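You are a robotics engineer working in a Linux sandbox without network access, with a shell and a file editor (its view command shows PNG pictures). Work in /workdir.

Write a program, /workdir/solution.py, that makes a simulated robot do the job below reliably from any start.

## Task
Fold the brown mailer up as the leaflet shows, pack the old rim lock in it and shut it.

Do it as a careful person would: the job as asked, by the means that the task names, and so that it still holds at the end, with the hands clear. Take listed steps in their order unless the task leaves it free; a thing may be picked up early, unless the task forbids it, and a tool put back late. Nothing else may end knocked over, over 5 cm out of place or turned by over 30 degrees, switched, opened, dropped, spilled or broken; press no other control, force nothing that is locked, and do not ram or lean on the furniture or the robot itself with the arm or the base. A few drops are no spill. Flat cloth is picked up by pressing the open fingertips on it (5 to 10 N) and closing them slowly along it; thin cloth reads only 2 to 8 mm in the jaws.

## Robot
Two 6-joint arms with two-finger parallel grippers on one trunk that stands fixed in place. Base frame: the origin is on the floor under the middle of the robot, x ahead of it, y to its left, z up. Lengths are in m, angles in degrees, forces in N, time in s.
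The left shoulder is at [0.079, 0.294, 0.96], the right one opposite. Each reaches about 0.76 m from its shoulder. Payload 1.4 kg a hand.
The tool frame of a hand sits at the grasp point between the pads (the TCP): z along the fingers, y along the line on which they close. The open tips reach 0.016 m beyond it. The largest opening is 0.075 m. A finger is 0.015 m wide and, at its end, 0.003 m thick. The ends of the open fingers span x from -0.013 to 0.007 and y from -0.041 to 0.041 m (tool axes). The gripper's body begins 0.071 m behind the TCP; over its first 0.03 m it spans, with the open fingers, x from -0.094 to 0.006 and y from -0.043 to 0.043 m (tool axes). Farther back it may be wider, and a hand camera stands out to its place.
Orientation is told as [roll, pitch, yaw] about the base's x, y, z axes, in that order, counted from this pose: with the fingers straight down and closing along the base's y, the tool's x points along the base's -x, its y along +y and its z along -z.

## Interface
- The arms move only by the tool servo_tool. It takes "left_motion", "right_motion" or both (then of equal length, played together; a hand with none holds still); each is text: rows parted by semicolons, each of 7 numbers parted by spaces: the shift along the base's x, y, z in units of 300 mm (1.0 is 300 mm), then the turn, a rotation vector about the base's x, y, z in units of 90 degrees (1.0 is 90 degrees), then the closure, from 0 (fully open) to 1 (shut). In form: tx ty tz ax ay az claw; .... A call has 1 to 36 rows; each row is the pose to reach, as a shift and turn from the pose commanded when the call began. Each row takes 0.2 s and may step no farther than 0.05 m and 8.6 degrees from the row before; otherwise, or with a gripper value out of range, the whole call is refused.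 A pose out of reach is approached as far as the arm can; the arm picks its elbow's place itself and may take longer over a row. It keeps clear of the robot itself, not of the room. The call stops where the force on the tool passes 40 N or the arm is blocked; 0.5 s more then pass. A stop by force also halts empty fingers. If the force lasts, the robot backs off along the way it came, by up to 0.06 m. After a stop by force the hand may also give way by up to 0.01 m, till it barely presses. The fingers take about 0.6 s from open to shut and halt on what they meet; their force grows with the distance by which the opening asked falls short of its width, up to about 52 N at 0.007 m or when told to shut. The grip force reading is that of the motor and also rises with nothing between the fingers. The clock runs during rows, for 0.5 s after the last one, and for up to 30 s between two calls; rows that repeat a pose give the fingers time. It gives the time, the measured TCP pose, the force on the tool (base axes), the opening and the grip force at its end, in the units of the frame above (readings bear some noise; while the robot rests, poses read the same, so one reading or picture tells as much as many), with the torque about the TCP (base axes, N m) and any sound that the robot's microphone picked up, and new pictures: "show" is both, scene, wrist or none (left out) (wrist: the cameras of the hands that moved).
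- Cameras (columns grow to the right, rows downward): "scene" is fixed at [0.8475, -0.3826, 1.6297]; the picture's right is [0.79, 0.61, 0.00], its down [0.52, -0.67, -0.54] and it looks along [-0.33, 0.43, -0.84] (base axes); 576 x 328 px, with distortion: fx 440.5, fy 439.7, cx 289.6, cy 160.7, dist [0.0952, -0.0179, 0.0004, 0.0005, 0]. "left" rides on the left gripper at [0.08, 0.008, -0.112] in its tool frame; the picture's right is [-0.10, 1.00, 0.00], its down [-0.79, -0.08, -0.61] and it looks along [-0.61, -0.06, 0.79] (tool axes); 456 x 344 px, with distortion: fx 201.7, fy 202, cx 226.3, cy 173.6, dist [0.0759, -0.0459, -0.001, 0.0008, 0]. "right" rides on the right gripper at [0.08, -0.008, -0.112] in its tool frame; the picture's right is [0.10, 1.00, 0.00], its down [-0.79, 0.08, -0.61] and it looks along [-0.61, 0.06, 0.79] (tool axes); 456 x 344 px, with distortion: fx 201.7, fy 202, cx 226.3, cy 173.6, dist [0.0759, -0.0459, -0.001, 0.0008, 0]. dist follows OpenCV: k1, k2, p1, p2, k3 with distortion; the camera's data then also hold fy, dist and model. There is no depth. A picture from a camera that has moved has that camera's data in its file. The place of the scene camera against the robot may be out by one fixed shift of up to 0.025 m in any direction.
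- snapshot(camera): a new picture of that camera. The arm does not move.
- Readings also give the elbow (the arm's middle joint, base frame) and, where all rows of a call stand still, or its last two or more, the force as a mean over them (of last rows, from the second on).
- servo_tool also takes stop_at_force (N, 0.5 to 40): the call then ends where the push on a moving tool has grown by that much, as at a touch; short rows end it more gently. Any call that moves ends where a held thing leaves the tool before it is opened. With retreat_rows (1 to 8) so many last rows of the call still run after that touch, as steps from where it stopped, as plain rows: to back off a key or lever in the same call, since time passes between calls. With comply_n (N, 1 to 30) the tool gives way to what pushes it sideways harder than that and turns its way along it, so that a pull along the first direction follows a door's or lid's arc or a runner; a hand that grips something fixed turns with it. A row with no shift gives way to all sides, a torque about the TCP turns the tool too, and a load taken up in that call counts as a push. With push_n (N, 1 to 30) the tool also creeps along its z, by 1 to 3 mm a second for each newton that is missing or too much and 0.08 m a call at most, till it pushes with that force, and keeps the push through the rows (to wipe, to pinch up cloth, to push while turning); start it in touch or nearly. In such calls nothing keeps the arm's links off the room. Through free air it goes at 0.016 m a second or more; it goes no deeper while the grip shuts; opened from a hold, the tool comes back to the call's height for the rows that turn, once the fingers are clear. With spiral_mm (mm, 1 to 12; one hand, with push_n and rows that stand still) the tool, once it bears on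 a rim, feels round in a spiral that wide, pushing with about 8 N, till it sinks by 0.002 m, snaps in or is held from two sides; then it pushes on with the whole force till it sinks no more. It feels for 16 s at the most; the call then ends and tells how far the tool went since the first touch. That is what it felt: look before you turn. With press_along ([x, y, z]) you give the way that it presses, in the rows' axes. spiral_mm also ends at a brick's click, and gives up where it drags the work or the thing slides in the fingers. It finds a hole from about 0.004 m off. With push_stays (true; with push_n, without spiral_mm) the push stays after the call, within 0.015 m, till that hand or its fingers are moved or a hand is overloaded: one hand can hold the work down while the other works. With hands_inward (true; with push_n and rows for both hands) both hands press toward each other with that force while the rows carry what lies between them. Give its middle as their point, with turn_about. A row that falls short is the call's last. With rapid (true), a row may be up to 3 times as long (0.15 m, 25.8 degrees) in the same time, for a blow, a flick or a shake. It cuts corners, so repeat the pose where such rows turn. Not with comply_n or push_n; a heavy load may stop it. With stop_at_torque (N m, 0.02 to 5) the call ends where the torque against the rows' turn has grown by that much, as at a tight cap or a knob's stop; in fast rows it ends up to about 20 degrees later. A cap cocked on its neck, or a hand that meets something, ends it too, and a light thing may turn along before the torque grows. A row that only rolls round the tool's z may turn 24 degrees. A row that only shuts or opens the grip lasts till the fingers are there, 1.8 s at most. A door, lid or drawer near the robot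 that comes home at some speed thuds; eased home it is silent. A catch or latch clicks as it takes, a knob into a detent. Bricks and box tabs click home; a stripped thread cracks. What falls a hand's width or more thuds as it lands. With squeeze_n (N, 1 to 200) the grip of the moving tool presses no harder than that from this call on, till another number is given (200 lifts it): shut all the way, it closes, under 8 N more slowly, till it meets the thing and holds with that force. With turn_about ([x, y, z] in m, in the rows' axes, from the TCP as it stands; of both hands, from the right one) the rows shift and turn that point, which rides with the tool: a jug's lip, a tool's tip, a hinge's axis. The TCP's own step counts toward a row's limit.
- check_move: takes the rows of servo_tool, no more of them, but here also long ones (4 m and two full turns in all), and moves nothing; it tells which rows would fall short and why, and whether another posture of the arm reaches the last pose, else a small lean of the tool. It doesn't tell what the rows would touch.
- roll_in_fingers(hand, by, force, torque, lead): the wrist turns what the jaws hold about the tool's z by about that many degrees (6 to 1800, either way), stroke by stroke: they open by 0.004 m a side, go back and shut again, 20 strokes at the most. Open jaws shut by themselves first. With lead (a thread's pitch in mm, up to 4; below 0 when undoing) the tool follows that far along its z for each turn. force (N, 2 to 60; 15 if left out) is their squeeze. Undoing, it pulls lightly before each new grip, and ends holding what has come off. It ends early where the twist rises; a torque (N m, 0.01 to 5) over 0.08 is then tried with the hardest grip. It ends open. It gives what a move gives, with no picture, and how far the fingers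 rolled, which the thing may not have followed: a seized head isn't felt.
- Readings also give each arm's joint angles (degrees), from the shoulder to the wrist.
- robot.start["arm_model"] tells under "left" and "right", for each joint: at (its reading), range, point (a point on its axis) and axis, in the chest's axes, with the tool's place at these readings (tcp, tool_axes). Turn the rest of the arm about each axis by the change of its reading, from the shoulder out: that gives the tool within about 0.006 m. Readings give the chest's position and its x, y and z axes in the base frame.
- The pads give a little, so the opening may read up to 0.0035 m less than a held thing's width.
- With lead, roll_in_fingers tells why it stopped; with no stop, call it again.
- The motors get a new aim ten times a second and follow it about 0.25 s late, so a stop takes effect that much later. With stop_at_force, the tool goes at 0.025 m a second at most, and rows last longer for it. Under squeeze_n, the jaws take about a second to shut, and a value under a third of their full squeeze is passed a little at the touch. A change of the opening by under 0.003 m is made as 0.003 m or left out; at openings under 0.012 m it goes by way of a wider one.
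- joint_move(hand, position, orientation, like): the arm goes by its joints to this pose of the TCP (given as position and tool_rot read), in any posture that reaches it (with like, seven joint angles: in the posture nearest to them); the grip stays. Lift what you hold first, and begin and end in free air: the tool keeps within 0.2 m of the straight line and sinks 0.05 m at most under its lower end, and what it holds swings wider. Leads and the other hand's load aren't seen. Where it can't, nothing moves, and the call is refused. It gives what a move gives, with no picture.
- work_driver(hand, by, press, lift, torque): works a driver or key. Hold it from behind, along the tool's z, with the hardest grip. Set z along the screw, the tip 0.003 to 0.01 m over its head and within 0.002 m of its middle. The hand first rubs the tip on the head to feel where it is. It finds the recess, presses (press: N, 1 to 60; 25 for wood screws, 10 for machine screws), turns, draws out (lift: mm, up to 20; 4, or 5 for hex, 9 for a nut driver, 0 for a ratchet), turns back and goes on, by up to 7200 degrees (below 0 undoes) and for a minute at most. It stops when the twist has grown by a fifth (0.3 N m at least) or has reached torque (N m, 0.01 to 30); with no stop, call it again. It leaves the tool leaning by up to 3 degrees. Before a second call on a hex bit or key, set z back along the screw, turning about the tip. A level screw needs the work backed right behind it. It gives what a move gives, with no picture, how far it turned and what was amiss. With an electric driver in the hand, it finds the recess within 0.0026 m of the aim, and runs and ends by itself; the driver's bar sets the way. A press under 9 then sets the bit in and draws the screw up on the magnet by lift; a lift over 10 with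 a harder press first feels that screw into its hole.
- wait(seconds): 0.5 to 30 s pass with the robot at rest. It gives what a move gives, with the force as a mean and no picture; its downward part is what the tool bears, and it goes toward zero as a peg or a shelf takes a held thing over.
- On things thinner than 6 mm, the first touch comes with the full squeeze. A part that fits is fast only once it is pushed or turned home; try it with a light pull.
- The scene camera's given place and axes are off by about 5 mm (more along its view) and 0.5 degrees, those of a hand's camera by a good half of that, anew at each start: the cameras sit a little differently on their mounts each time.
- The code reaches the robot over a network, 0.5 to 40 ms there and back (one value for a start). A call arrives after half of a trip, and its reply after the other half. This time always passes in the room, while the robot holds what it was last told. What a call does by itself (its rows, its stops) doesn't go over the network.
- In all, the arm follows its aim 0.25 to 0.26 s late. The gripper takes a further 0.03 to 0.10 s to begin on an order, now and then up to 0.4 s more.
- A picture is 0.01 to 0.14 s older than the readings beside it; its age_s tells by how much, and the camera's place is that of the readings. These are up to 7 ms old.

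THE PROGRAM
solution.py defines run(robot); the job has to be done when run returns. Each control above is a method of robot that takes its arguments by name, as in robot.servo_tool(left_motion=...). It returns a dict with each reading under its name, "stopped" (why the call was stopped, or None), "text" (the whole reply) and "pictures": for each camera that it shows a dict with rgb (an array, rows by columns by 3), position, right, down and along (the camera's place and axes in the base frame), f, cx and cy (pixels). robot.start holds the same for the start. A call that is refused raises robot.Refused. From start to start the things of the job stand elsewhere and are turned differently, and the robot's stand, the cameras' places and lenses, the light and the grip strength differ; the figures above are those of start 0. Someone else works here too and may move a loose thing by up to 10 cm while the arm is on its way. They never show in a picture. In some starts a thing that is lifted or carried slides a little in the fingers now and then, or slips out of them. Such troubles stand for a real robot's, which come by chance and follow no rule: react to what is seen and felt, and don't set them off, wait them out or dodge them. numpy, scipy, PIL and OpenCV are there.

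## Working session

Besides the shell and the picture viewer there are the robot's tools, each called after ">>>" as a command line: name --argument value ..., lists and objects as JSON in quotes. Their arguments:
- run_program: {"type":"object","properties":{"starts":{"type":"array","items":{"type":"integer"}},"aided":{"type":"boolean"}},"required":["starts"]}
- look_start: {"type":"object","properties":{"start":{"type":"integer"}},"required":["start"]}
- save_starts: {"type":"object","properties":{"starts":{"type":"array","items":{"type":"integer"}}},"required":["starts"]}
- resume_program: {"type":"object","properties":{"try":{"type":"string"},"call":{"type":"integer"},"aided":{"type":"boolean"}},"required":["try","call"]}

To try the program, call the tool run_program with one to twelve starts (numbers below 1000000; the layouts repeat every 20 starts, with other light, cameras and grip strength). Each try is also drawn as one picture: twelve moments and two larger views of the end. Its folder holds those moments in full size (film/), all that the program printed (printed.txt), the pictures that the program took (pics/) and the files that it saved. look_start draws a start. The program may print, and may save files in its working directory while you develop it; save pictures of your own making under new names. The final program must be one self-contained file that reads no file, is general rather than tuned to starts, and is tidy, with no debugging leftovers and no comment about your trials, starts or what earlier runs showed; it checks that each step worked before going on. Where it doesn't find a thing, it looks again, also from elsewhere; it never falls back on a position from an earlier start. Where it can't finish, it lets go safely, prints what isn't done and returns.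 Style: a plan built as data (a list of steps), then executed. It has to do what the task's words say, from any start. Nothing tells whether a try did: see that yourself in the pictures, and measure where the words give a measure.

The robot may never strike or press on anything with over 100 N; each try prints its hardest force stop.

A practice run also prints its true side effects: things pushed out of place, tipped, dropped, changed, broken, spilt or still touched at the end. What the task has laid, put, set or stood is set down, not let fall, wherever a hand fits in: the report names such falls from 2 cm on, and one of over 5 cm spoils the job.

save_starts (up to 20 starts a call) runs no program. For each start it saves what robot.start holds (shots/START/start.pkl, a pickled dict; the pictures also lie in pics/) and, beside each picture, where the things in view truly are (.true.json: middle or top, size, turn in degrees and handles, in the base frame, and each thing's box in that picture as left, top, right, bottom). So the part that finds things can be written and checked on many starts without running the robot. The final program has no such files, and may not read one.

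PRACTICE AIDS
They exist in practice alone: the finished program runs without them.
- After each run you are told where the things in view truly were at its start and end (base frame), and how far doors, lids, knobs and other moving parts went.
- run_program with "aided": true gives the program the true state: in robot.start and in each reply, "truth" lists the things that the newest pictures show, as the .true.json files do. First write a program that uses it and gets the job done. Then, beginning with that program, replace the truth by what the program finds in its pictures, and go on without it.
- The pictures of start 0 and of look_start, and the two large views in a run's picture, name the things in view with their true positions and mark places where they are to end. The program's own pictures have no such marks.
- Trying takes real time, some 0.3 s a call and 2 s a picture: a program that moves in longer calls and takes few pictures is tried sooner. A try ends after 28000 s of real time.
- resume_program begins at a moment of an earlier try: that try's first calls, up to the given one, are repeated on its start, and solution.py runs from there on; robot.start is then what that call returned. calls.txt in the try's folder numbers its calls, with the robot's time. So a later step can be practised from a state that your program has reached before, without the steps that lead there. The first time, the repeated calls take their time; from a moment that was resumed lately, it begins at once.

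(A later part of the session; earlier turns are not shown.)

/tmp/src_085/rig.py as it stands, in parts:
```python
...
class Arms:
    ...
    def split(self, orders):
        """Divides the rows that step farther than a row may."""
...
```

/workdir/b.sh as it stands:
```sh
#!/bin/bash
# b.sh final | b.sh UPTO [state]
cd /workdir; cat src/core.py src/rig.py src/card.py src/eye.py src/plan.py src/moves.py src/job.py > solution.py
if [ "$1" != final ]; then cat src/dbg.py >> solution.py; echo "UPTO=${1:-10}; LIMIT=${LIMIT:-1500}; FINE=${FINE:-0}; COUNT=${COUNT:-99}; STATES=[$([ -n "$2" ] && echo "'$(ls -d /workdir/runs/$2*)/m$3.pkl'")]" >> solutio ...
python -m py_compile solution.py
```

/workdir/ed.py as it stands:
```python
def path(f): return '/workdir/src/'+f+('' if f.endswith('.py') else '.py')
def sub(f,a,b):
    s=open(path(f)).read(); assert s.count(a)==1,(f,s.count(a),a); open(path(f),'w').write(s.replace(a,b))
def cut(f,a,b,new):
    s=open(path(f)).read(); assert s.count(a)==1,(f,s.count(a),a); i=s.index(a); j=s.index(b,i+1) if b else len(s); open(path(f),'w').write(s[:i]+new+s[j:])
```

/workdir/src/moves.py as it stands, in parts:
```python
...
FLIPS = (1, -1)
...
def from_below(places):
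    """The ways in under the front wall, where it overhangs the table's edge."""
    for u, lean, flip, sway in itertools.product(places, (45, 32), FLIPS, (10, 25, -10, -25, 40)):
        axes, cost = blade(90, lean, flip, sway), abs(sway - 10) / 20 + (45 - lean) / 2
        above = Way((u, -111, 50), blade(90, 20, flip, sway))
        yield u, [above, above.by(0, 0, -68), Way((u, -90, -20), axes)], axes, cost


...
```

```bash
cd /workdir; sed -n 301,600p src/job.py
```

```text
        for arm in SIDE:
            with contextlib.suppress(Trouble):
                self.perch(arm, unlike=[self.arms.aim[arm].joints(arm)][self.surveyed:])

    # choosing where to work

    def lock_reach(self, poses):
        return np.max([self.planner(lock=False).margins(arm, LOCK_GRASPS, poses) for arm in SIDE], (0, 1))

    def lock_goal(self):
        """The nearest place where a hand can take the lock, if possible by a way that is clear of the mailer."""
        pose, (c, s) = self.lock.pose, cs(np.arange(0, 360, 15))
        shifts = np.concatenate([far * np.column_stack([c, s, 0 * c]) for far in np.arange(0.04, 0.3, 0.03)])
        spots = np.insert(np.linspace(pose, pose + shifts, 5)[1:, :, :2], 2, TABLE, -1)
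        clear = np.clip(1000 * cKDTree(self.mailer.cloud()).query(spots)[0].min(0) - 75, -5, 0)
        score = np.minimum(self.lock_reach(pose + shifts), 35) + np.minimum(self.planner().inside(spots).min(0) - 70, 0)
        return pose + shifts[np.argmax(score + clear - 100 * np.linalg.norm(shifts, axis=1))]

    def station(self, steps):
        """Slides the mailer till a step of the first stage is within reach. Gives it, its arm and its options."""
        first = [step for step in steps if step.stage == steps[0].stage]
        for carries in range(10):
            rank, step = max(((step.rank(self, self.mailer.pose[None])[0], step) for step in first), key=lambda pair: pair[0][0])
            if rank[1] >= min(ENOUGH, 14 - 2 * carries):
                side, i, j = rank[2:].astype(int)
                return step, list(SIDE)[side], step.work[i], step.hold[j] if step.hold else None
            self.carry(*self.trip(steps))
        raise Trouble('no place to work within reach')

    def trip(self, steps):
        """The first leg of a trip to where the first of the steps, and many of the next, are within reach."""
        if not self.packed:
            self.spot_lock([self.eyes.view(camera) for camera in CAMERAS], self.lock.pose, NEARBY)
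        planner, step, flat = self.planner(), steps[0], self.mailer['front'] < 45
        grasps = SLIDES if flat else HIGH_TOWS if self.packed else TOWS
        poses, cost, first_leg = planner.trips(self.mailer.pose, step.shape, grasps, 90 if flat else 180)
        some = np.flatnonzero(np.isfinite(cost))
        ranks = step.rank(self, poses[some])
        score = 2 * ranks[:, 0] - cost[some] - 3 * planner.toll(poses[some], step.shape)
        going = reached = ranks[:, 1] > ENOUGH
        if not reached.any() and self.crowded is None and not self.packed:
            self.crowded = True
            raise Trouble('the lock may be in the way')
        if not (ranks[:, 1] > -5).any():
            raise Trouble('no place to work within reach')
        for before, later in zip(steps, steps[1:7]):
            going = reached if later.stage > before.stage else going
            within = going.copy()
            if going.any():
                within[going] = later.rank(self, poses[some[going]])[:, 1] > ENOUGH + 5
            score, reached = score + 12 * within, reached & within
        index, goal = some[score.argmax()], poses[some[score.argmax()]]
        if ranks[score.argmax(), 1] < ENOUGH + 6:
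            near = goal + lattice(*[(-500 * size, 500 * size) for size in STEPS], count=5)
            goal = near[np.argmax(2 * step.rank(self, near)[:, 0] - 3 * planner.toll(near, step.shape))]
        return first_leg(index, goal)

    # the steps

    def stroke(self, arm, ways, hold):
        """Runs through the waypoints while the holding hand leans against their push, unless that would bend the front wall."""
        firm, share = hold.ways[-1], np.array([0.6, 0.6, 0]) * ('front' not in hold.keeps)
        return self.do({arm: ways, OTHER[arm]: [firm.but(push=firm.push - share * way.push) for way in ways]}, step=15)

    def fold(self, step, arm, work, hold):
        self.take(OTHER[arm], hold)
        self.approach(arm, work.ways[0])
        self.do({arm: work.ways[1]}, step=20)
        miss = self.stroke(arm, work.ways[2:], hold)
        if miss > 22:
            raise Trouble('the card did not give way')
        self.repeat[step] = miss > 7 and step not in self.repeat and any(way.stay for way in work.ways)
        self.finish(step, arm, hold)

    def finish(self, step, arm, hold=None, watch=True):
        """Takes the hands away, and sees how the creases have come to rest."""
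        self.mailer.bend({name: angle for name, angle in step.leaves.items() if name not in self.sprung})
        self.perch(arm)
        if hold:
            self.release({OTHER[arm]: hold})
        self.mailer.bend(step.leaves)
        self.look(step.leaves if watch else ())

    def roll(self, step, arm, work, hold):
        """Tips the mailer to get under a side flap, rolls the wall over, and presses it home."""
        other, firm, side = OTHER[arm], hold.ways[-1], np.sign(work.ways[0].at[0])
        self.take(other, hold)
        self.approach(arm, work.ways[0])
        if self.mailer[next(iter(step.leaves))] < 30:
            self.do({other: tipped(firm, side)})
            self.do({arm: work.ways[1:3]}, step=20)
            self.do({other: [tipped(firm, side, 2), firm]}, step=8)
            self.stroke(arm, work.ways[3:-1], hold)
        else:
            wide = work.ways[2].by(0, 0, 25).but(gap=62, finger=-work.ways[-2].finger)
            self.stroke(arm, [wide.by(30 * side, 0, 0), wide.by(-70 * side, 0, 0).but(push=(-3 * side, 0, 0), insist=4),
                              *work.ways[-4:-1]], hold)
        clicks, astride = self.arms.clicks, work.ways[-1].by(0, 0, 4)
        self.do({arm: astride})
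        for squeeze in (6, 9, 12):
            self.arms.grip(arm, 0)
            wall, low = self.arms.where(arm).at[:2], astride.by(0, 0, -18).but(push=(0, 0, -3 - 1.2 * squeeze))
            self.do({arm: astride.but(push=0.8 * low.push)}, dwell=3, squeeze_n=squeeze)
            self.do({arm: low}, step=3, dwell=3)
            self.do({arm: [low.slack().but(gap=14), astride.but(gap=18, insist=2)]}, dwell=2, squeeze_n=200)
            if self.arms.clicks > clicks:
                break
        top = astride.on(self.frame[arm]).but(at=(*wall - 3 * unit(wall - 1000 * self.frame[arm][:2]), 51))
        self.arms.track({arm: [top.but(gap=25, insist=2).by(0, 0, 18), top.by(0, 0, 15)]}, dwell=3)
        self.arms.go({arm: [top, top.but(push=(0, 0, -10))]}, step=5, dwell=3)
        self.arms.go({arm: [top, top.by(0, 0, 40)]})
        self.finish(step, arm, hold, watch=self.arms.clicks == clicks)

    def lift_lock(self, arm, grasp, then):
        self.reach_lock(arm, grasp.ways, then)
        self.do({arm: grasp.ways}, step=20)
        if abs(self.arms.grip(arm, 0) - 1000 * LOCK_SIZE[1]) > 6:
            raise Trouble('the fingers missed the lock')
        self.do({arm: loaded(grasp.ways[0])}, step=20, laden=True)

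    def lower_lock(self, arm, put, pose):
        self.frame[arm] = pose
        self.do({arm: loaded(put.ways[0]).but(insist=3)}, laden=True)
        self.do({arm: [*map(loaded, put.ways[1:]), put.ways[-1].but(gap=0)]}, step=10, laden=True)
        if self.arms.where(arm).at[2] > 22 or self.arms.width(arm) < 45:
            raise Trouble('the lock did not come down where it should')
        self.arms.grip(arm, put.ways[-1].gap)
        self.do({arm: put.ways[0]}, step=20)
        self.lock.pose = pose

    def set_aside(self):
        """Puts the lock down far from where it lies and from the mailer."""
        self.find_lock()
        poses = self.lock.pose + lattice((-240, 240), (-240, 240), (-60000, 60000), count=13)
        poses = poses[bare([self.eyes.view(camera) for camera in CAMERAS], poses)]
        arm, grasp, pose = self.planner(lock=False).aside(LOCK_GRASPS, self.lock.pose, poses, self.mailer.cloud())
        if arm:
            self.lift_lock(arm, grasp, [way.on(pose) for way in grasp.ways])
            self.travel(arm, loaded(grasp.ways[0]).on(pose), laden=True)
            self.lower_lock(arm, grasp, pose)
            self.find_lock()
            self.perch(arm)
        self.crowded = False

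    def pack(self, step, arm, put, grasp):
        """Lifts the lock by its sides and sets it down on the floor of the tray."""
        self.lift_lock(arm, grasp, [way.on(self.mailer.pose) for way in put.ways])
        self.travel(arm, loaded(put.ways[0]).on(self.mailer.pose), laden=True)
        self.look()
        self.lower_lock(arm, put, self.mailer.pose)
        self.check_lock()
        self.perch(arm)
        self.look()

    def in_tray(self):
        u, v, _ = spin(2, -self.mailer.pose[2]) @ (self.lock.state[:3] - self.mailer.state[:3])
        return abs(u) < 45 and abs(v) < 30

    def check_lock(self):
        """Sees whether the lock lies in the tray where it was set down, or else where it is."""
        views = [self.eyes.view(camera) for camera in CAMERAS]
        if not self.in_tray() or max(cover(views, 'iron', self.lock, self.screens()), default=0) < 0.4:
            self.find_lock()
        self.packed = self.in_tray()

    def reach_lock(self, arm, ways, then=()):
        """Goes to the first waypoint over the lock, and takes the lock's pose from there as this hand's frame."""
        before = self.lock.pose
        self.make_way(arm, [way.on(before) for way in ways] + list(then))
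        self.travel(arm, lifted(ways[0], 30).on(before))
        views = [self.eyes.view(camera) for camera in CAMERAS]
        if not self.spot_lock(views, before, NEARBY) or moved(before, self.lock.pose, 25):
            raise Trouble('the lock has moved')
        own = [views[CAMERAS.index(arm)]]
        self.frame[arm] = self.lock.pose = search(own, 'bright', self.lock, self.lock.pose, CLOSE, FINELY)[0]

    def fetch(self, step, arm, work, _):
        """Drags the lock a little nearer with a fingertip."""
        leg = LEG * unit(self.lock_goal() - self.lock.pose)
        self.reach_lock(arm, work.ways)
        self.do({arm: work.ways}, step=10)
        self.drag({arm: work.ways[-1]}, [self.lock.pose + leg], LOCK_WEIGHT)
        self.lock.pose = self.lock.pose + leg
        self.release({arm: work})

    def kink(self, step, arm, work, _):
        """Folds the tuck flap, taking it where it stands if an earlier try has left it bent."""
        lid, tuck = (self.mailer['lid'], self.mailer['tuck']) if self.mailer['lid'] + self.mailer['tuck'] > 15 else (0, 0)
        start = [way.about(on_lid(0, 0, 0, 0), (min(tuck, 70 - lid), 0, 0)).about((0, BACK, 49.5), (lid, 0, 0))
                 for way in work.ways[:2]]
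        self.make_way(arm, [way.on(self.mailer.pose) for way in start + work.ways])
        self.approach(arm, start[0])
        self.do({arm: start[1]}, step=15)
        if not 0.8 < self.arms.grip(arm, 0) < 7:
            raise Trouble('the fingers missed the tuck flap')
        self.do({arm: work.ways[3:-2]}, step=10)
        self.arms.grip(arm, work.ways[-2].gap)
        self.do({arm: work.ways[-1]}, step=15)
        self.finish(step, arm)

    def shut(self, step, arm, work, _):
        """Leads the lid home, and checks on the way that it follows."""
        self.make_way(arm, [way.on(self.mailer.pose) for way in work.ways])
        self.approach(arm, work.ways[0])
        for way in work.ways[1:-5]:
            if self.do({arm: way}, step=12) > 10:
                raise Trouble('the lid did not follow')
        for way in work.ways[-5:]:
            self.do({arm: way}, step=12, dwell=2)
        self.finish(step, arm)

    # the plan

    def pending(self, plan):
        return [step for step in plan if not step.is_done(self)]

    def work_off(self, plan):
        """Does the first step that is not done, again and again, till none is left or one keeps failing."""
        tries = collections.Counter()
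        while steps := self.pending(plan):
            tries[steps[0], len(steps)] += 1
            if tries[steps[0], len(steps)] > (9 if isinstance(steps[0], Fetch) else 5):
                return
            try:
                self.attempt(plan, steps, tries[steps[0], len(steps)] > 1)
            except Trouble as trouble:
                print(f'{steps[0].name}: {trouble}')
                self.let_go()

    def attempt(self, plan, steps, again):
        """Does one step, after a new look if it is a second try or the lock's turn."""
        if not steps[0].work:
            return steps[0].play(self)
        if again:
            self.look([name for step in steps if step.stage == steps[0].stage for name in step.leaves], spans=(0.2, 0.2, 80))
        if not steps[0].leaves:
            self.check_lock()
        if steps := self.pending(plan):
            step, arm, work, hold = self.station(steps)
            step.play(self, step, arm, work, hold)


SLIDES, TOWS, HIGH_TOWS = slides(), tows(15, FRONT - 5), tows(31, FRONT)
NUDGES = [pin(Way((0, 0, 20), hand(toward + camera, lean, toward)), 10, lean / 20) for toward in range(0, 360, 30)
          for camera, lean in ((180, 20), (90, 20), (270, 20), (180, 40), (90, 40), (270, 40), (90, 55), (270, 55))]
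SWAYS = list(itertools.product((15, 5, 25, 35, 45), FLIPS))
LOCK_GRASPS = [lock_grasp(flip, sway) for sway, flip in SWAYS]

PLAN = [
    Survey(0, 'find the mailer, the lock and the leaflet', Job.survey),
    Clear(0, 'set the lock aside if it is in the way', Job.set_aside),
    Step(1, 'break the back crease', Job.fold, WHOLE, break_back_crease((40, -40)), press((30, -30), 64, 8, 270, (20, 0, 40)),
         7, {'back': 15, 'base': 0}),
    Step(2, 'raise the front wall', Job.fold, WHOLE, raise_front_wall((40, -40)), press((30, -30), 16, 18, 270, (20, 0, 40)),
         45, {'front': 64, 'base': 8}),
    Step(3, 'raise the back wall', Job.fold, WHOLE, back_wall((30, -30)), press((30, -30), -18, 14, 90, (35,)),
         65, {'back': 89, 'base': 0, 'lid': -21, 'left back ear': -42, 'right back ear': -42}),
    *(Step(4, f'fold the {half} {end} ear in', Job.fold, WALLED, ear(side), front_grips(side),
           60, {f'{half} {end} ear': 90})
      for end, ear in (('back', back_ear), ('front', front_ear)) for half, side in HALVES.items()),
    *(Step(5, f'roll the {half} side wall over', Job.roll, WALLED, side_wall(side), tipping_grips(side),
           72, dict.fromkeys((f'{half} outer', f'{half} top', f'{half} inner', 'front', 'back'), 90))
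      for half, side in HALVES.items()),
    Fetch(6, 'bring the lock within reach', Job.fetch, TRAY, NUDGES),
    Pack(7, 'pack the lock', Job.pack, TRAY, [lock_grasp(flip, sway, (0, 3, 3), 64) for sway, flip in SWAYS], LOCK_GRASPS),
    *(Step(8, f'fold the {half} wing in', Job.fold, TRAY, wing(side), lid_pinch((-25 * side, -45 * side)),
           72, {f'{half} wing': 91, 'lid': -9})
      for half, side in HALVES.items()),
    Kink(9, 'fold the tuck flap', Job.kink, TRAY, kink_tuck(), shut_lid(), 54, {'tuck': 65, 'lid': -16}),
    Step(10, 'shut the lid', Job.shut, TRAY, shut_lid(), (), SHUT, {'lid': 91, 'tuck': 88}),
]


def run(robot):
    job = Job(robot)
    job.work_off(PLAN)
    undone = [step.name for step in job.pending(PLAN)]
    print('Not done: ' + ', '.join(undone) if undone else 'The lock is packed and the mailer is shut.')
```

```bash
cd /workdir; python -c "
import cv2,numpy as np
a=cv2.imread('runs/086_start33/pics/253_left.png');b=cv2.imread('runs/086_start33/pics/254_right.png')
s=cv2.imread('runs/086_start33/pics/252_scene.png')[150:320,220:420]
s=cv2.resize(s,None,fx=344/170,fy=344/170,interpolation=cv2.INTER_CUBIC)
cv2.imwrite('/tmp/v.png',np.hstack([a,b,s]))"
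```

```text
(no output)
```

View /tmp/v.png

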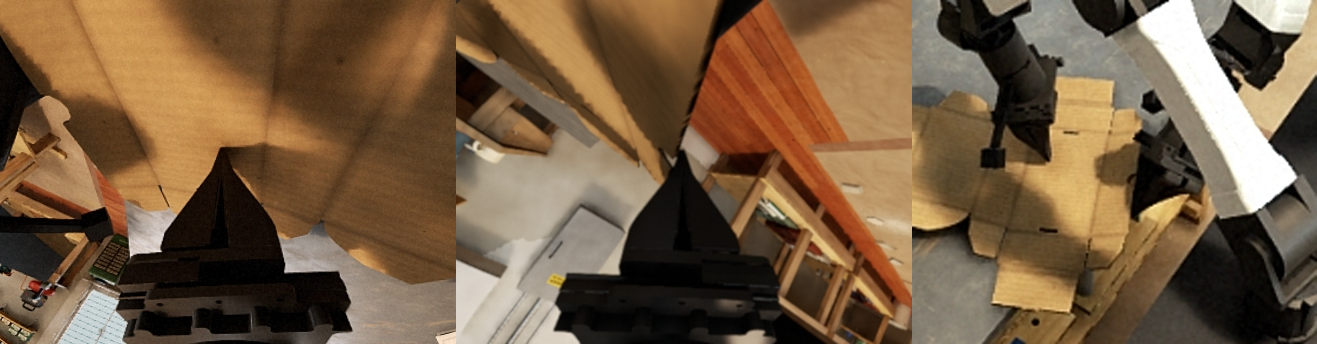

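```bash
cd /workdir; cat st.py; python st.py 70 | head -70; cat kall.sh; cat src/dbg.py
```

```text
import glob,re,sys,collections
S=collections.defaultdict(list)
for f in sorted(glob.glob('runs/*/trace.txt')):
    n=int(f[5:8])
    if n<int(sys.argv[1]): continue
    cur=None
    for l in open(f):
        m=re.match(r' > (.*): (left|right) m(-?\d+) opt (\d+)/',l)
        if m: cur=(re.sub('left |right |fold the | in','',m[1]),int(m[4]))
        m=re.match(r' *stroke miss (\d+)',l)
        if m and cur and ('ear' in cur[0] or 'wing' in cur[0]): S[cur].append(m[1]+('(%s)'%f[5:].split('/')[0].replace('_start','.') if int(m[1])>6 else ''))
for k in sorted(S): print(k,' '.join(S[k]))
('back ear', 0) 3
('back ear', 1) 2
('back ear', 3) 3 3 3 3 2 3 2 2 4 2 3 2 2 2 3 2 3 4 3 1 2 2 3 3 3 2 2 27(085.33) 2 3
('back ear', 5) 2 2 2 2 3 2 2
('front ear', 0) 3 3 2 2 3 2 3 3 2 2 1 2 3 2 2 2
('front ear', 1) 3 2 2
('front ear', 3) 2
('front ear', 6) 3 3 3 3 1 2 2 2 3 2 3 2 3
('front ear', 7) 2 2 2 2 2 3
('wing', 0) 3 19(080.27) 2 3 4 2 3 3
('wing', 1) 3
('wing', 2) 3
('wing', 3) 1 2 4 4 7(080.23) 1 2 15(081.25) 3 2 25(085.31)
('wing', 4) 3
('wing', 5) 2 2 3 2 3 3
export OMP_NUM_THREADS=1 OPENBLAS_NUM_THREADS=1; python kin.py 0 1 2 3 4 5 6 7 8 9 > /tmp/k0.txt 2>&1 & python kin.py 10 11 12 13 14 15 16 17 18 19 > /tmp/k1.txt 2>&1; wait; cat /tmp/k0.txt /tmp/k1.txt | sed 's/calls.*//'


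import pickle, os, time, traceback
TN={'front':'front wall','back':'back wall','lid':'lid','tuck':'tuck flap'}
for sd in SIDE: TN.update({sd+' '+a:sd+' '+b for a,b in (('front ear','front ear'),('back ear','back ear'),('outer','outer wall'),('top','wall top'),('inner','inner wall'),('wing','lid wing'))})
AB={k:({'base':'tilt'}.get(k,k[:2]) if ' ' not in k else ''.join(w[0] for w in k.split())) for k in list(TN)+['base']}
class Spy:
    def __init__(s,robot,n=0): s.r=robot; s.n=n; s.start=robot.start; s.Refused=robot.Refused; s.T={}; s.t=0; s.note(robot.start)
    def note(s,r):
        s.now={t['name'].replace('brown mailer ',''):t for t in r.get('truth',[])}; s.T.update(s.now); s.t=r.get('time',s.t)
    def __getattr__(s,name):
        def f(**k):
            s.n+=1; r=getattr(s.r,name)(**k); s.note(r); return r
        return f
def fv(x): return '('+' '.join('%.0f'%y for y in np.round(x)+0)+')'
def out(*a,f='out.txt'): print(*a,file=open(f,'a'))
def patch(J):
    R=J.robot; A=J.arms; J.log=[]
    def tp():
        m=R.T.get('brown mailer'); return np.array([*m['centre'][:2],m['yaw']]) if m else J.mailer.pose
    def ta():
        a={k:R.now[n]['now'] for k,n in TN.items() if n in R.now and 'now' in R.now[n]}
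        if 'brown mailer' in R.now: a['base']=R.now['brown mailer'].get('tilt',0)
        return a
    def both_out(*a): out(*a); out(*a,f='trace.txt')
    J.out=both_out; prev={}
    send=A.send
    def send2(o,l,k):
        try: return send(o,l,k)
        finally:
            p=tp(); M=spin(2,-p[2]); c=np.array([*p[:2]*1000,0]); a=ta(); ch={k:v for k,v in a.items() if abs(v-prev.get(k,0))>=2}; prev.update(ch)
            s='  %d t%.0f box%s'%(R.n,R.t,fv(p*[1000,1000,1]))
            for h in o:
                w=A.where(h); s+=' |%s%s e%s w%.0f'%(h[0],fv(M@(w.at-c)),fv(M@(w.at-A.aim[h].at)),A.width(h))
            lk=R.now.get('old rim lock')
            if lk and math.dist(lk['centre'],prev.get('lk',(0,0,0)))>.004: prev['lk']=lk['centre']; both_out('    %d lock at'%R.n,fv(np.array(lk['centre'])*1000),lk['yaw'])
            s+=' '+' '.join('%s=%.0f'%(AB[k],v) for k,v in ch.items()); out(s,f='trace.txt')
            for line in A.last['text'].split('\n'):
                if 'heard' in line or 'stopped' in line: both_out('    %d'%R.n,line[:90])
                elif 'out of reach' in line: both_out('    %d'%R.n,line.replace('hand out of reach, approached as far as the arm can','')[:90],*[fv(A.last[h+'_joint angles']) for h in SIDE])
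    A.send=send2
    go=A.go
    def go2(paths,**k):
        paths={h:[w] if isinstance(w,Way) else list(w) for h,w in paths.items()}
        if not FINE or k.get('step',30)>20: return go(paths,**k)
        for i in range(max(map(len,paths.values()))): go({h:w[min(i,len(w)-1)] for h,w in paths.items()},**k)
    A.go=go2
    def wrap_(name,after):
        fn=getattr(J,name)
        def g(*a,**k):
            r=fn(*a,**k); after(r,*a,**k); return r
        setattr(J,name,g)
    view=J.eyes.view; seen=[]
    def view2(c):
        v=view(c); v.call=R.n; seen.append(v); return v
    J.eyes.view=view2
    def shot(views,tag):
        ims=[]
        for v in views:
            im=np.clip((v.picture['rgb']/255.)**.8*255,0,255).astype(np.uint8); im[v.hidden>0]=im[v.hidden>0]*[.8,.8,.8]+[0,0,30]
            for t,c in zip((J.mailer,J.lock,J.leaflet),((0,255,0),(0,255,255),(255,0,255))):
                for f in t.shown():
                    p=v.project(f)
                    if np.isfinite(p).all(): cv2.polylines(im,[(16*p.clip(-9999,9999)).astype(np.int32)],True,c,1,cv2.LINE_AA,4)
            ims.append(cv2.copyMakeBorder(im,0,344-im.shape[0],0,0,0))
        os.makedirs('looks',exist_ok=True); cv2.imwrite('looks/%04d%s.jpg'%(R.n,tag),np.hstack(ims)[...,::-1])
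    look=J.look
    def look2(*a,**k):
        rec=dict(before=J.mailer.state.copy(),errors=J.eyes.errors.copy(),sureness=J.eyes.sureness.copy(),a=[list(x) for x in a],k=k,last={k:v for k,v in A.last.items() if k not in('pictures','text')},edge=J.edge,leaflet=J.leaflet.state.copy(),lock=J.lock.state.copy()); del seen[:]
        try: return look(*a,**k)
        finally:
            p=tp(); e=J.mailer.pose-p; an=ta(); rec.update(after=J.mailer.state.copy(),calls=[(v.camera,v.call) for v in seen],true=p,angles=an); J.log.append(rec); shot(seen,'')
            bad=' '.join('%s %.0f/%.0f'%(AB[k],J.mailer[k],v) for k,v in an.items() if abs(J.mailer[k]-v)>8)
            err=np.r_[(spin(2,-p[2])@e)[:2]*1000,wrap(e[2])]; line='   look %d err%s cov%.2f %s'%(R.n,fv(err),np.median(cover(seen,'brown',J.mailer) or [1]),bad)
            (both_out if bad or abs(err).max()>4.5 else lambda x:out(x,f='trace.txt'))(line)
    J.look=look2
    def lock_err(r,views,*a):
        t=R.T.get('old rim lock'); shot(views[-3:],'L')
        both_out('   lock %d %s cov%.2f'%(R.n,r,max(cover(views,'iron',J.lock,J.leaflet.shown()+J.mailer.shown()[1:]),default=0)),fv(np.r_[(J.lock.pose[:2]-t['centre'][:2])*1000,(J.lock.pose[2]-t['yaw']+90)%180-90]) if t else '')
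    wrap_('spot_lock',lock_err); wrap_('stroke',lambda r,*a:out('   stroke miss %.0f'%r,f='trace.txt'))
    wrap_('carry',lambda r,o,route,end:both_out(' carried %s %d to%s miss%s'%('+'.join(h+fv(x.ways[-1].at) for h,x in o.items()),len(route),fv(end*[1000,1000,1]),fv(np.r_[(tp()-end)[:2]*1000,wrap(tp()[2]-end[2])]))))
    wrap_('station',lambda r,steps:both_out(' > %s: %s m%.0f opt %d/%s'%(r[0].name,r[1],r[0].rank(J,J.mailer.pose[None])[0,1],r[0].work.index(r[2]),r[3] and r[0].hold.index(r[3]))))
    wrap_('survey',lambda r:both_out('survey t%.0f'%R.t,J.edge.round(3),J.leaflet.pose.round(2),'\n',J.eyes.errors.round(1).tolist()))
    att=J.attempt
    def att2(plan,steps,again):
        pickle.dump(dict(n=R.n,arms={k:getattr(A,k) for k in('offset','heading','command','clicks','adrift')},aim={h:a.__dict__ for h,a in A.aim.items()},eyes={k:getattr(J.eyes,k) for k in('errors','sureness','mounts')},things=[t.state for t in(J.mailer,J.lock,J.leaflet)],edge=J.edge,packed=J.packed,crowded=J.crowded,start=R.start,T=R.T),open('m%d.pkl'%R.n,'wb'))
        both_out('MARK %d t%.0f stage %d'%(R.n,R.t,steps[0].stage)); pickle.dump(J.log,open('log.pkl','wb'))
        J.count=getattr(J,'count',0)+1
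        if R.t>LIMIT or steps[0].stage>UPTO or J.count>COUNT: raise KeyboardInterrupt
        try: att(plan,steps,again)
        except Trouble as e: both_out('TROUBLE %d'%R.n,e); raise
    J.attempt=att2
def run(robot):
    spy=Spy(robot); d=None
    for f in STATES:
        x=pickle.load(open(f,'rb'))
        if np.allclose(x['start']['chest position'],robot.start['chest position'],atol=1) and len(STATES)==1: d=x
    if d: spy.start=dict(robot.start,pictures=d['start']['pictures']); spy.n=d['n']; spy.T={**d['T'],**spy.T}
    J=Job(spy); t0=time.time()
    if d:
        J.arms.__dict__.update(d['arms']); J.arms.aim={h:Way(**a) for h,a in d['aim'].items()}; J.eyes.__dict__.update(d['eyes']); J.edge=d['edge']; J.packed=d['packed']; J.crowded=d.get('crowded'); J.surveyed=True
        for t,st in zip((J.mailer,J.lock,J.leaflet),d['things']): t.state=st
    patch(J)
    try:
        J.work_off(PLAN)
    except Trouble as e: J.out('TROUBLE',e)
    except KeyboardInterrupt: pass
    except Exception: J.out('\n'.join(traceback.format_exc().split('\n')[-8:]))
    pickle.dump(J.log,open('log.pkl','wb'))
    J.out('END t%.0f real%.0f'%(spy.t,time.time()-t0),[s.name for s in PLAN if not s.is_done(J)][:2])
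```

```bash
cd /workdir; cat src/eye.py
```

```text
# ---------------------------------------------------------------- seeing

CAMERAS = ('left', 'right', 'scene')
ERRORS = {'hand': [0.6, 0.6, 0.6, 2, 2.5, 3, 3, 3, 3, 0.35, 0.35, 0.35], 'scene': [1] * 6 + [15] * 3 + [0.6] * 3}
PLAY = {'hand': [0.08, 0.12, 0.12, 0.4, 0.35, 0.35] + [0.4] * 3 + [0.05] * 3, 'scene': [1] * 6 + [0.3] * 3 + [0.02] * 3}


def lattice(*ranges, count=4):
    return np.array(list(itertools.product(*(np.linspace(low, high, count) for low, high in ranges)))) / 1000


def solids(arm, tcp, axes, gap):
    """Clouds of points whose hulls cover an arm: its links first, then its hand."""
    joints = forward(arm, inverse(arm, tcp, axes)[0])[2]
    links = [(joints[k:k + 2, None] + lattice(*[(-42, 42)] * 3, count=2)).reshape(-1, 3) for k in range(4)]
    parts = [lattice((-94, 8), (-62, 62), (-101, -69)), lattice((-85, 0), (-40, 40), (-215, -101))]
    parts += [np.vstack([lattice((-7, 8), (gap / 2 - 1, gap / 2 + 4), (17, 17)),
                         lattice((-94, 8), (gap / 2 - 1, gap / 2 + 27), (-71, -71))]) * (1, s, 1) for s in (1, -1)]
    return links + [tcp + part @ axes.T for part in [lattice((0, 110), (-22, 22), (-145, -97))] + parts]


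def sample(layer, pixels, outside=np.nan):
    flat = np.nan_to_num(pixels, nan=-9).astype(np.float32).reshape(-1, 2)
    rows = np.vstack([flat, np.zeros((-len(flat) % 1000, 2), np.float32)]).reshape(-1, 1000, 2)
    return cv2.remap(layer, rows, None, cv2.INTER_LINEAR, borderValue=outside).ravel()[:len(flat)].reshape(pixels.shape[:-1])


def axes_of(picture):
    return Rotation.from_matrix(np.column_stack([picture['right'], picture['down'], picture['along']])).as_matrix()


class View:
    """One picture, where its camera stood, and what its pixels look like."""

    def __init__(self, camera, picture, mount, errors):
        self.camera, self.picture, self.mount = camera, picture, mount
        self.kind, self.play = 'hand' if mount else 'scene', np.zeros(12)
        if mount:
            tool = axes_of(picture) @ mount[1].T
            self.joints = inverse(camera, picture['position'] - tool @ mount[0], tool)[0]
        self.stand = self.corrected(errors)
        rgb = cv2.GaussianBlur(picture['rgb'].astype(np.float32), (0, 0), 0.7)
        red, blue, self.light = rgb[..., 0], rgb[..., 2], rgb.max(-1)
        brown = (red - blue) / (red + blue + 30)
        cast = np.median(np.append(brown[(self.light > 70) & (brown < 0.17)], 0.06))
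        self.warm = red * (1 - cast) - blue * (1 + cast)
        self.brown = np.clip((self.warm / (red + blue + 30) - 0.05) / 0.12, 0, 1)
        self.hidden = np.zeros(red.shape, np.uint8)

    def corrected(self, errors):
        """The camera's place and axes, given the errors of the arm's six joints and of the camera's mount."""
        errors, place, axes = errors + self.play, np.array(self.picture['position']), axes_of(self.picture)
        if self.mount:
            tcp, tool = forward(self.camera, self.joints + errors[:6])[:2]
            place, axes = tcp + tool @ self.mount[0], tool @ self.mount[1]
        return place + axes @ errors[6:9] / 1000, axes @ turn(errors[9:])

    def project(self, points, stand=None):
        place, axes = stand or self.stand
        lens, local = self.picture, (points - place) @ axes
        flat = local[..., :2] / np.where(local[..., 2:] > 0.015, local[..., 2:], np.nan)
        (x, y), (k1, k2, p1, p2, k3) = np.moveaxis(flat, -1, 0), lens['dist']
        r = np.minimum(x * x + y * y, 2.2)
        scale = 1 + r * (k1 + r * (k2 + r * k3)) + 2 * (p1 * y + p2 * x)
        return np.stack([lens['f'] * (x * scale + p2 * r) + lens['cx'], lens['fy'] * (y * scale + p1 * r) + lens['cy']], -1)

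    def hulls(self, clouds):
        mask = np.zeros_like(self.hidden)
        for pixels in map(self.project, clouds):
            pixels = np.clip(pixels[np.isfinite(pixels[:, 0])], -9999, 9999)
            if len(pixels) > 2:
                cv2.fillConvexPoly(mask, cv2.convexHull(pixels.round().astype(np.int32)), 1)
        return mask

    def outline(self, faces):
        mask = np.zeros_like(self.hidden)
        for pixels in map(self.project, faces):
            if np.isfinite(pixels).all():
                cv2.fillPoly(mask, [(16 * np.clip(pixels, -9999, 9999)).round().astype(np.int32)], 1, shift=4)
        return mask

    def layer(self, look, screens=()):
        """How 'brown', 'grey', 'white', 'bright' or like 'iron' each pixel is, from 0 to 1; not a number where hidden.

        The lock's iron is told from a shadow by the bright specks on it."""
        hidden = self.hidden | cv2.dilate(self.outline(screens), np.ones((7, 7), np.uint8))
        layer = {'brown': self.brown, 'grey': 1 - self.brown, 'white': (self.shade() + 0.3) / 0.8 * (1 - self.brown),
                 'bright': self.shade() / 4 + 0.75}.get(look)
        if look == 'iron':
            solid = cv2.morphologyEx(self.shade(), cv2.MORPH_OPEN, cv2.getStructuringElement(cv2.MORPH_ELLIPSE, (11, 11)))
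            specks = np.clip(self.shade() - solid - 0.3, 0, 0.4) * (solid < -0.4) * (hidden == 0)
            layer = -solid / 1.7 * np.minimum(200 * cv2.GaussianBlur(specks, (0, 0), 11), 1)
        return np.where(hidden, np.nan, np.clip(layer, 0, 1)).astype(np.float32)

    def shade(self):
        """The logarithm of each pixel's brightness against that of the table."""
        usual = np.median(np.append(self.light[(self.brown < 0.3) & (self.hidden == 0) & (self.light > 60)], 110))
        return np.log((self.light + 5) / (usual + 5)).astype(np.float32)

    def evidence(self, edge, leaflet, target):
        """For each pixel, the area in square mm that speaks for card being there (above 0) or against it."""
        (place, axes), lens = self.stand, self.picture
        y, x = np.indices(self.hidden.shape)
        rays = np.dstack([(x - lens['cx']) / lens['f'], (y - lens['cy']) / lens['fy'], np.ones(x.shape)]) @ axes.T
        spots = place[:2] + rays[..., :2] * (TABLE - place[2]) / np.minimum(rays[..., 2:], -0.05)
        plain = (np.abs(spots @ edge[:2] - edge[2] - 0.3) < 0.29) & (self.outline(leaflet.shown()) == 0)
        weights = np.where(self.brown > 0.5, plain, -1.0 * (self.shade() > -0.7)) * (self.hidden == 0)
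        return (weights * (1000 * math.dist(place, target) / lens['f']) ** 2).astype(np.float32)

    def silhouette(self, rims, faces):
        """The edge points that should show against the background: their indices, pixels and outward normals."""
        at, along, out, off = np.moveaxis(self.project(rims), 1, 0)
        normal = (along - at)[:, ::-1] * (1, -1)
        normal /= np.linalg.norm(normal, axis=1, keepdims=True) + 1e-9
        normal *= np.sign(((out - at) * normal).sum(1, keepdims=True))
        at = at + normal * np.abs(((off - at) * normal).sum(1, keepdims=True)) * CARD / 2
        probes = at[:, None] + normal[:, None] * [[-3], [2], [4]]
        covered, hidden = (sample(mask.astype(np.float32), probes, 1) for mask in (self.outline(faces), self.hidden))
        shown = np.flatnonzero((covered[:, 1:].max(1) < 0.3) & (covered[:, 0] > 0.5) & (hidden.max(1) < 0.1))
        return shown, at[shown], normal[shown]

    def shift(self, at, normal, most=36):
        """The shift in pixels that lays these edge points best onto the card's outline."""
        steps, layer = np.arange(-most, most + 1, 3), self.layer('brown')
        shifts = np.stack(np.meshgrid(steps, steps), -1).reshape(-1, 1, 2)
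        contrast = sample(layer, at + shifts - 4 * normal) - sample(layer, at + shifts + 4 * normal)
        return shifts[np.argmax(np.nansum(contrast, 1) - 0.02 * np.abs(shifts).sum((1, 2)))]

    def edges(self, at, normal, reach):
        """How far along each normal the card ends, in pixels; not a number where it is not seen to."""
        steps = np.arange(-reach - 2.5, reach + 2.6, 0.5)
        line = at[:, None] + normal[:, None] * steps[:, None]
        warm, brown, steps = sample(self.warm, line), sample(self.layer('brown'), line), steps[5:-5]
        drop = np.nan_to_num(np.maximum(warm[:, 3:-7] - warm[:, 7:-3], 0) * (brown[:, :-10] - brown[:, 10:] > 0.55))
        peak = steps[np.argmax(drop * (1 - 0.5 * (steps / reach) ** 2), 1)]
        weight = drop ** 3 * (np.abs(steps - peak[:, None]) < 1.6)
        return np.where(weight.any(1), weight @ steps / (weight.sum(1) + 1e-9), np.nan)


def contrast(layers, pairs, poses, look):
    """For each pose, by how much the inner points of the pairs stand out from the outer ones, on average.

    In brightness a step counts either way."""
    total, count, most = np.zeros(len(poses)), np.zeros(len(poses)), {'iron': 0.3, 'bright': 0.12}.get(look, 1)
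    for (view, layer), first in itertools.product(layers, range(0, len(poses), 2000)):
        some = slice(first, first + 2000)
        values = sample(layer, view.project(placed(pairs.reshape(-1, 3), poses[some])))
        steps = np.clip(values[:, ::2] - values[:, 1::2], -most, most) / most
        total[some] += np.nansum(np.abs(steps) if look == 'bright' else steps, 1)
        count[some] += np.isfinite(steps).sum(1)
    return total / (count + len(pairs) / 2)


def search(views, look, thing, centre, spans, step, allowed=None, screens=()):
    """The pose within `spans` of `centre` where a thing's outline fits the pictures best, and how well."""
    layers, size = [(view, view.layer(look, screens)) for view in views], np.abs(thing.pairs(0)[..., :2]).max()
    steps, finest = np.array([step, step, np.degrees(1.3 * step / size)]), 1.3 if look == 'bright' else 4
    while True:
        lines = [np.linspace(-span, span, 2 * math.ceil(span / one) + 1) for span, one in zip(spans, steps)]
        poses = centre + np.stack(np.meshgrid(*lines), -1).reshape(-1, 3)
        poses = poses[allowed(poses)] if allowed and allowed(poses).any() else poses
        scores = contrast(layers, thing.pairs(max(900 * steps[0], finest), 3 if len(poses) > 3000 else 1), poses, look)
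        centre, spans, steps = poses[scores.argmax()], 1.2 * steps, steps / 2.5
        if steps[0] < 0.0008:
            return centre, scores.max()


def cover(views, look, thing, screens=()):
    """For each picture that shows enough of a thing, how much its silhouette has its look."""
    values = [view.layer(look, screens)[view.outline(thing.shown()) > 0] for view in views]
    return [np.nanmean(some) for some in values if np.isfinite(some).sum() > max(60, len(some) / 3)]


def bare(views, poses):
    """Whether the grey of the table is seen all round each of these poses."""
    points = placed(lattice((-100, 100), (-80, 80), (0, 0), count=3)[::3] + (0, 0, TABLE), poses)
    votes = np.nansum([sample(view.layer('grey'), view.project(points)) - 0.6 for view in views], 0)
    return (votes >= 0).all(1) & ((votes > 0).sum(1) > 6)


def agreement(maps, thing):
    """The area of card in the thing's silhouettes, less the area there that is plainly not card."""
    faces = thing.shown()
    return sum(float(cv2.sumElems(weights * view.outline(faces))[0]) for view, weights in maps)


def scan(maps, thing, names, angles):
    """Sets creases to the one angle that agrees best with the pictures, favouring the angles that they have."""
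    usual, tries = thing.state, []
    for change in [{}] + [dict.fromkeys(names, angle) for angle in angles]:
        thing.state = usual.copy()
        thing.bend(change)
        tries.append((agreement(maps, thing) - 5 * np.abs(thing.state - usual).max(), thing.state))
    thing.state = max(tries, key=lambda entry: entry[0])[1]


def table_edge(views, near):
    """The table's edge between the robot and a point on the table, as its inward normal and its offset."""
    layers, angle, gap = [(view, view.layer('grey')) for view in views], np.degrees(np.arctan2(near[1], near[0])), 0.13
    for turns, gaps, inset in ((80, 0.17, 0.012), (5, 0.016, 0.005), (1, 0.004, 0.003)):
        angles, gaps = (a.ravel() for a in np.meshgrid(angle + turns * np.linspace(-1, 1, 41), gap + gaps * np.linspace(-1, 1, 29)))
        pairs = np.array([[(s * inset, along, TABLE) for s in (1, -1)] for along in np.linspace(-0.3, 0.35, 60)])
        best = contrast(layers, pairs, np.column_stack([near[:2] - gaps[:, None] * np.transpose(cs(angles)), angles]), 'grey').argmax()
        angle, gap = angles[best], gaps[best]
    return np.array([*cs(angle), near[:2] @ cs(angle) - gap])


class Eyes:
    """Takes pictures and fits the mailer to them, along with the errors of the arms and of the cameras."""

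    def __init__(self, arms):
        self.arms, self.errors, self.mounts = arms, np.zeros((3, 12)), {}
        self.sureness = np.diag(np.ravel([ERRORS['hand'], ERRORS['hand'], ERRORS['scene']]) ** -2.0)
        for arm in SIDE:
            (tcp, axes), picture = arms.reading(arm), arms.robot.start['pictures'][arm]
            self.mounts[arm] = axes.T @ (picture['position'] - tcp), axes.T @ axes_of(picture)

    def view(self, camera):
        picture = self.arms.robot.snapshot(camera=camera)['pictures'][camera]
        view = View(camera, picture, self.mounts.get(camera), self.errors[CAMERAS.index(camera)])
        clouds = [lattice((-60, 155), (-430, 430), (803, 857), count=6)]
        for arm in SIDE:
            if arm != camera:
                clouds += solids(arm, *self.arms.pose(arm), self.arms.width(arm))
            else:
                tool = view.stand[1] @ view.mount[1].T
                clouds += solids(arm, view.stand[0] - tool @ view.mount[0], tool, self.arms.width(arm))[5:]
        view.hidden = cv2.dilate(view.hulls(clouds), np.ones((9, 9), np.uint8))
        return view

    def fit(self, views, thing, doubt, reaches=(12, 9, 6, 4, 3, 3), rough=(), learn=False):
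        """Refines the thing's state, each part by about its `doubt`. Tells how much of the outline each view shows."""
        size, prior = len(thing.state), np.r_[thing.state, self.errors.ravel(), np.zeros(12 * len(views))]
        sureness = np.diag(np.r_[doubt, np.ones(36), np.ravel([PLAY[view.kind] for view in views])] ** -2.0)
        sureness[size:size + 36, size:size + 36] = self.sureness
        guess = prior + np.r_[np.zeros(size + 36), np.ravel([view.play for view in views])]
        for reach in reaches:
            rows = self.linearise(views, thing, guess, reach, rough if reach == reaches[0] else ())
            slopes, misses = (np.concatenate(parts) for parts in zip(*rows))
            slopes, misses, step = slopes[np.isfinite(misses)], misses[np.isfinite(misses)], np.zeros(len(guess))
            for scale in (reach, reach / 2, reach / 4, reach / 4):
                weighted = slopes.T / (1 + ((misses - slopes @ step) / scale) ** 2) / max(reach / 2.5, 1.5) ** 2
                total = weighted @ slopes + sureness
                step = np.linalg.solve(total, weighted @ misses + sureness @ (prior - guess))
            guess = guess + step
        thing.state = guess[:size]
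        if learn:
            self.errors = guess[size:size + 36].reshape(3, 12)
            self.sureness = np.linalg.inv(np.linalg.inv(total)[size:size + 36, size:size + 36])
            self.arms.offset.update(zip(SIDE, self.errors[:2, :6]))
        return np.array([((np.abs(misses - slopes @ step) < 1.5).sum(), len(misses)) for slopes, misses in rows])

    def linearise(self, views, thing, guess, reach, rough):
        """For each view: how its edge points move with each unknown, and how far they are from the card's edge."""
        size, rows = len(thing.state), []
        rims, faces = np.concatenate(thing.parts(thing.rims, guess[:size])), thing.parts(thing.faces, guess[:size])
        centres = [some[:, 0] for some in thing.rims]
        nudged = np.array([np.concatenate(thing.parts(centres, guess[:size] + nudge)) for nudge in 0.1 * np.eye(size)])
        for k, view in enumerate(views):
            shared, own = size + 12 * CAMERAS.index(view.camera), size + 36 + 12 * k
            errors, view.play = guess[shared:shared + 12], guess[own:own + 12]
            view.stand = view.corrected(errors)
            shown, at, normal = view.silhouette(rims, faces)
            slopes, misses = np.zeros((len(shown), len(guess))), np.zeros(0)
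            if len(shown):
                moved = [*view.project(nudged[:, shown])] + [view.project(rims[shown, 0], view.corrected(errors + nudge))
                                                            for nudge in 0.1 * np.eye(12)]
                moved = np.nan_to_num(((moved - view.project(rims[shown, 0])) * normal).sum(-1).T) / 0.1
                slopes[:, :size] = moved[:, :size]
                slopes[:, shared:shared + 12] = slopes[:, own:own + 12] = moved[:, size:]
                shift = view.shift(at, normal) if view in rough else np.zeros(2)
                misses = view.edges(at + shift, normal, reach) + (normal * shift).sum(1)
            rows.append((slopes, misses))
        return rows
```

```bash
cd /workdir; cat > a_.py <<'E'
import glob,re,sys,collections
S=collections.defaultdict(list)
for f in sorted(glob.glob('runs/*/trace.txt')):
    n=int(f[5:8])
    if n<60: continue
    cur=None
    for l in open(f):
        m=re.match(r' > (.*): (left|right) m(-?\d+) opt (\d+)/',l)
        if m:
            cur=(m[1],int(m[4]))
            if 'break' in m[1] or 'front wall' in m[1]:
                k=int(m[4]); S[(m[1][:5],(45,32)[k//10%2],(10,25,-10,-25,40)[k%5])].append(f[5:].split('/')[0].replace('_start','.'))
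for k in sorted(S): print(k,' '.join(S[k]))
E
python a_.py; cat kin.py | head -80
```

```text
('break', 45, -25) 063.3 065.0 065.0 065.3 067.0 067.3 072.0 072.3 073.0 073.3 080.23 080.27 080.32 081.24 081.25 081.32 085.24 085.30 085.31
('break', 45, -10) 061.3 085.26 085.26 085.26 085.26 085.26
('break', 45, 10) 063.9 065.2 065.2 072.2 072.2 072.9 073.9 080.21 081.21 085.28
('break', 45, 40) 085.33
('raise', 32, 40) 085.33 085.33 085.33 085.33 085.33 085.33
('raise', 45, -25) 063.3 065.0 065.3 067.0 067.0 067.3 072.0 072.3 073.0 073.3 080.23 080.27 080.32 081.24 081.25 081.32 085.24 085.30 085.31
('raise', 45, -10) 061.3 061.3
('raise', 45, 10) 063.9 065.2 072.2 072.9 073.9 080.21 080.21 081.21 085.28
# kinematic mock of the whole job over layouts
from lib import *
from scipy.spatial.transform import Rotation as Rot
R0=np.diag([-1.,1.,-1.])
class Mock:
    class Refused(Exception): pass
    def __init__(s,i): s.start=start(i); s.cur=dict(s.start); s.calls=0; s.hold=0.002
    def servo_tool(s,**k):
        r=dict(s.cur); r['stopped']=None; r['text']=''; s.calls+=1
        for h in('left','right'):
            if h+'_motion' in k:
                A=np.array([[float(x) for x in row.split()] for row in k[h+'_motion'].split(';')]); assert len(A)<=36
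                D=np.vstack([np.zeros(7),A]); assert np.linalg.norm(np.diff(D[:,:3],axis=0),axis=1).max()*.3<=.05
                Q=Rot.from_rotvec(D[:,3:6]*np.pi/2); assert np.degrees((Q[1:]*Q[:-1].inv()).magnitude()).max()<=8.6
                r[h+'_position']=np.array(r[h+'_position'])+A[-1,:3]*.3; r[h+'_tool_rot']=(Q[-1]*Rot.from_euler('xyz',r[h+'_tool_rot'],degrees=True)).as_euler('xyz',degrees=True); r[h+'_width']=max(.075*(1-A[-1,6]),s.hold); n=len(A)
        r['time']+=n*.2+.5; s.cur=r; return r
LAY=pickle.load(open('layouts.pkl','rb'))
LOCKS={0:(.684,-.074,-79),1:(.599,.351,-3),2:(.532,.282,160),3:(.588,-.172,35),4:(.548,-.125,168),5:(.527,-.156,-155),6:(.625,-.109,-138),7:(.539,-.122,-48),8:(.545,.376,-109),9:(.599,.306,164),10:(.535,-.128,63),11:(.64,-.132,96),12:(.513,-.032,-102),13:(.537,-.188,-57),14:(.609,-.003,-24),15:(.59,.274,-154),16:(.563,.015,61),17:(.524,.013,-128),18:(.569,-.189,-48),19:(.607,-.176,1)}
import lib
lib.bare=lambda views,poses:bare0([View("scene",J.robot.start["pictures"]["scene"],None,np.zeros(12))],poses)
bare0=bare; search=lambda views,look,thing,*a:(thing.pose,1); lib.search=search
class K(Job):
    def survey(s):
        m=truth(s.i)['brown mailer']; s.mailer.pose=(*m['centre'][:2],m['yaw']); s.edge,s.leaflet.pose=LAY[s.i]; s.lock.pose=LOCKS[s.i]; s.o=[]; s.looks=0; s.warn=[]; s.surveyed=True
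        for arm in SIDE: s.perch(arm)
        go=s.arms.go
        def go2(paths,**k):
            for h,w in paths.items():
                w=[w] if isinstance(w,Way) else w; m=room(h,[a.slack() for a in w],(0,0,0))[0]; o=s.arms.aim[OTHER[h]]
                c=arms_apart(*(stack(w),(o.tcp,o.axes))[::SIDE[h]]).min()
                if m<-2: s.o.append('!m%.0f'%m+(str(w[-1].at.round())+str(w[-1].joints(h).round()) if m<-10 else ''))
                if c<-3 and len(paths)<2: s.o.append('!c%.0f'%c)
            go(paths,**k)
        s.arms.go=go2; s.arms.settle=lambda arm:None; s.arms.track=lambda paths,within=0,**k:(go2(paths,**k),0)[1]; s.eyes.view=lambda *a:None
    def look(s,*a,**k): s.looks+=1; return []
    def find_lock(s): pass
    def spot_lock(s,*a): return True
    def check_lock(s): s.packed=s.in_tray()
    def carry(s,o,route,end):
        s.o.append('[%s%d %.0f %.0f %.0f]'%(''.join(a[0] for a in o),len(route),*(end*[100,100,1])[:2],wrap(end[2]))); Job.carry(s,o,route,end)
    def station(s,steps):
        r=Job.station(s,steps); s.o.append('%d%s%.0f'%(r[0].stage,r[1][0],r[0].rank(s,s.mailer.pose[None])[0,1])); s.robot.hold=.056 if isinstance(r[0],Pack) else .002; return r
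    def pack(s,*a): Job.pack(s,*a); s.robot.hold=.002
    def let_go(s):
        s.o.append("LETGO")
        if not s.crowded: raise KeyError
    def set_aside(s): s.robot.hold=.056; Job.set_aside(s); s.robot.hold=.002; s.o.append("ASIDE%s"%s.lock.pose.round(2))
for st in PLAN:
    if st.play is Job.pack: st.play=K.pack
    if st.play is Job.set_aside: st.play=K.set_aside
rt=Planner.route
def rt2(s,*a):
    r=rt(s,*a)
    if r[1]<5: J.o.append('!r%.0f'%r[1])
    return r
Planner.route=rt2
if __name__=='__main__':
  for i in map(int,sys.argv[1:]):
    t=time.time(); J=K(Mock(i%20)); J.i=i%20; LOCKS[0]=(.712,.02,-80) if i==20 else LOCKS[0]; J.eyes.view=lambda *a:None; J.survey()
    if i>=20: pass
    try: J.work_off(PLAN)
    except KeyError: pass
    print(i,' '.join(J.o),'| t%.0f cpu%.0f calls%d looks%d'%(J.robot.cur['time'],time.time()-t,J.robot.calls,J.looks),flush=True)
```

```bash
cd /workdir; cat > /tmp/p.py <<'E'
from ed import *
sub('moves',"(45, 32), FLIPS, (10, 25, -10, -25, 40))","(45, 32), FLIPS, (10, 25, -10, -25, 32))")
E
cp /tmp/p.py a_.py; python a_.py; ./b.sh final; export OMP_NUM_THREADS=1; (python kin.py 13 > /tmp/a.txt &  python kin.py 6 >/tmp/b.txt; wait); cat /tmp/a.txt /tmp/b.txt
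```

```text
13 [lr2 47 18 -87] [lr2 47 18 -69] [lr6 41 11 -54] [l1 38 12 -54] 1r11 2r14 [l7 46 12 6] 3l25 4r13 [l8 43 12 -99] 4l25 4r25 4r24 5l25 5r18 7r19 [l13 46 15 96] 8r25 8l15 [l4 46 12 141] 9l25 10l25 | t631 cpu109 calls312 looks58
6 [l4 39 1 -20] 1r25 2r25 3l25 [l8 44 4 -95] 4l25 4l25 4r25 4r18 5l25 5r25 7r17 [l16 46 11 85] 8r25 8l25 [l4 46 11 145] 9l25 10l25 | t540 cpu44 calls264 looks47
```

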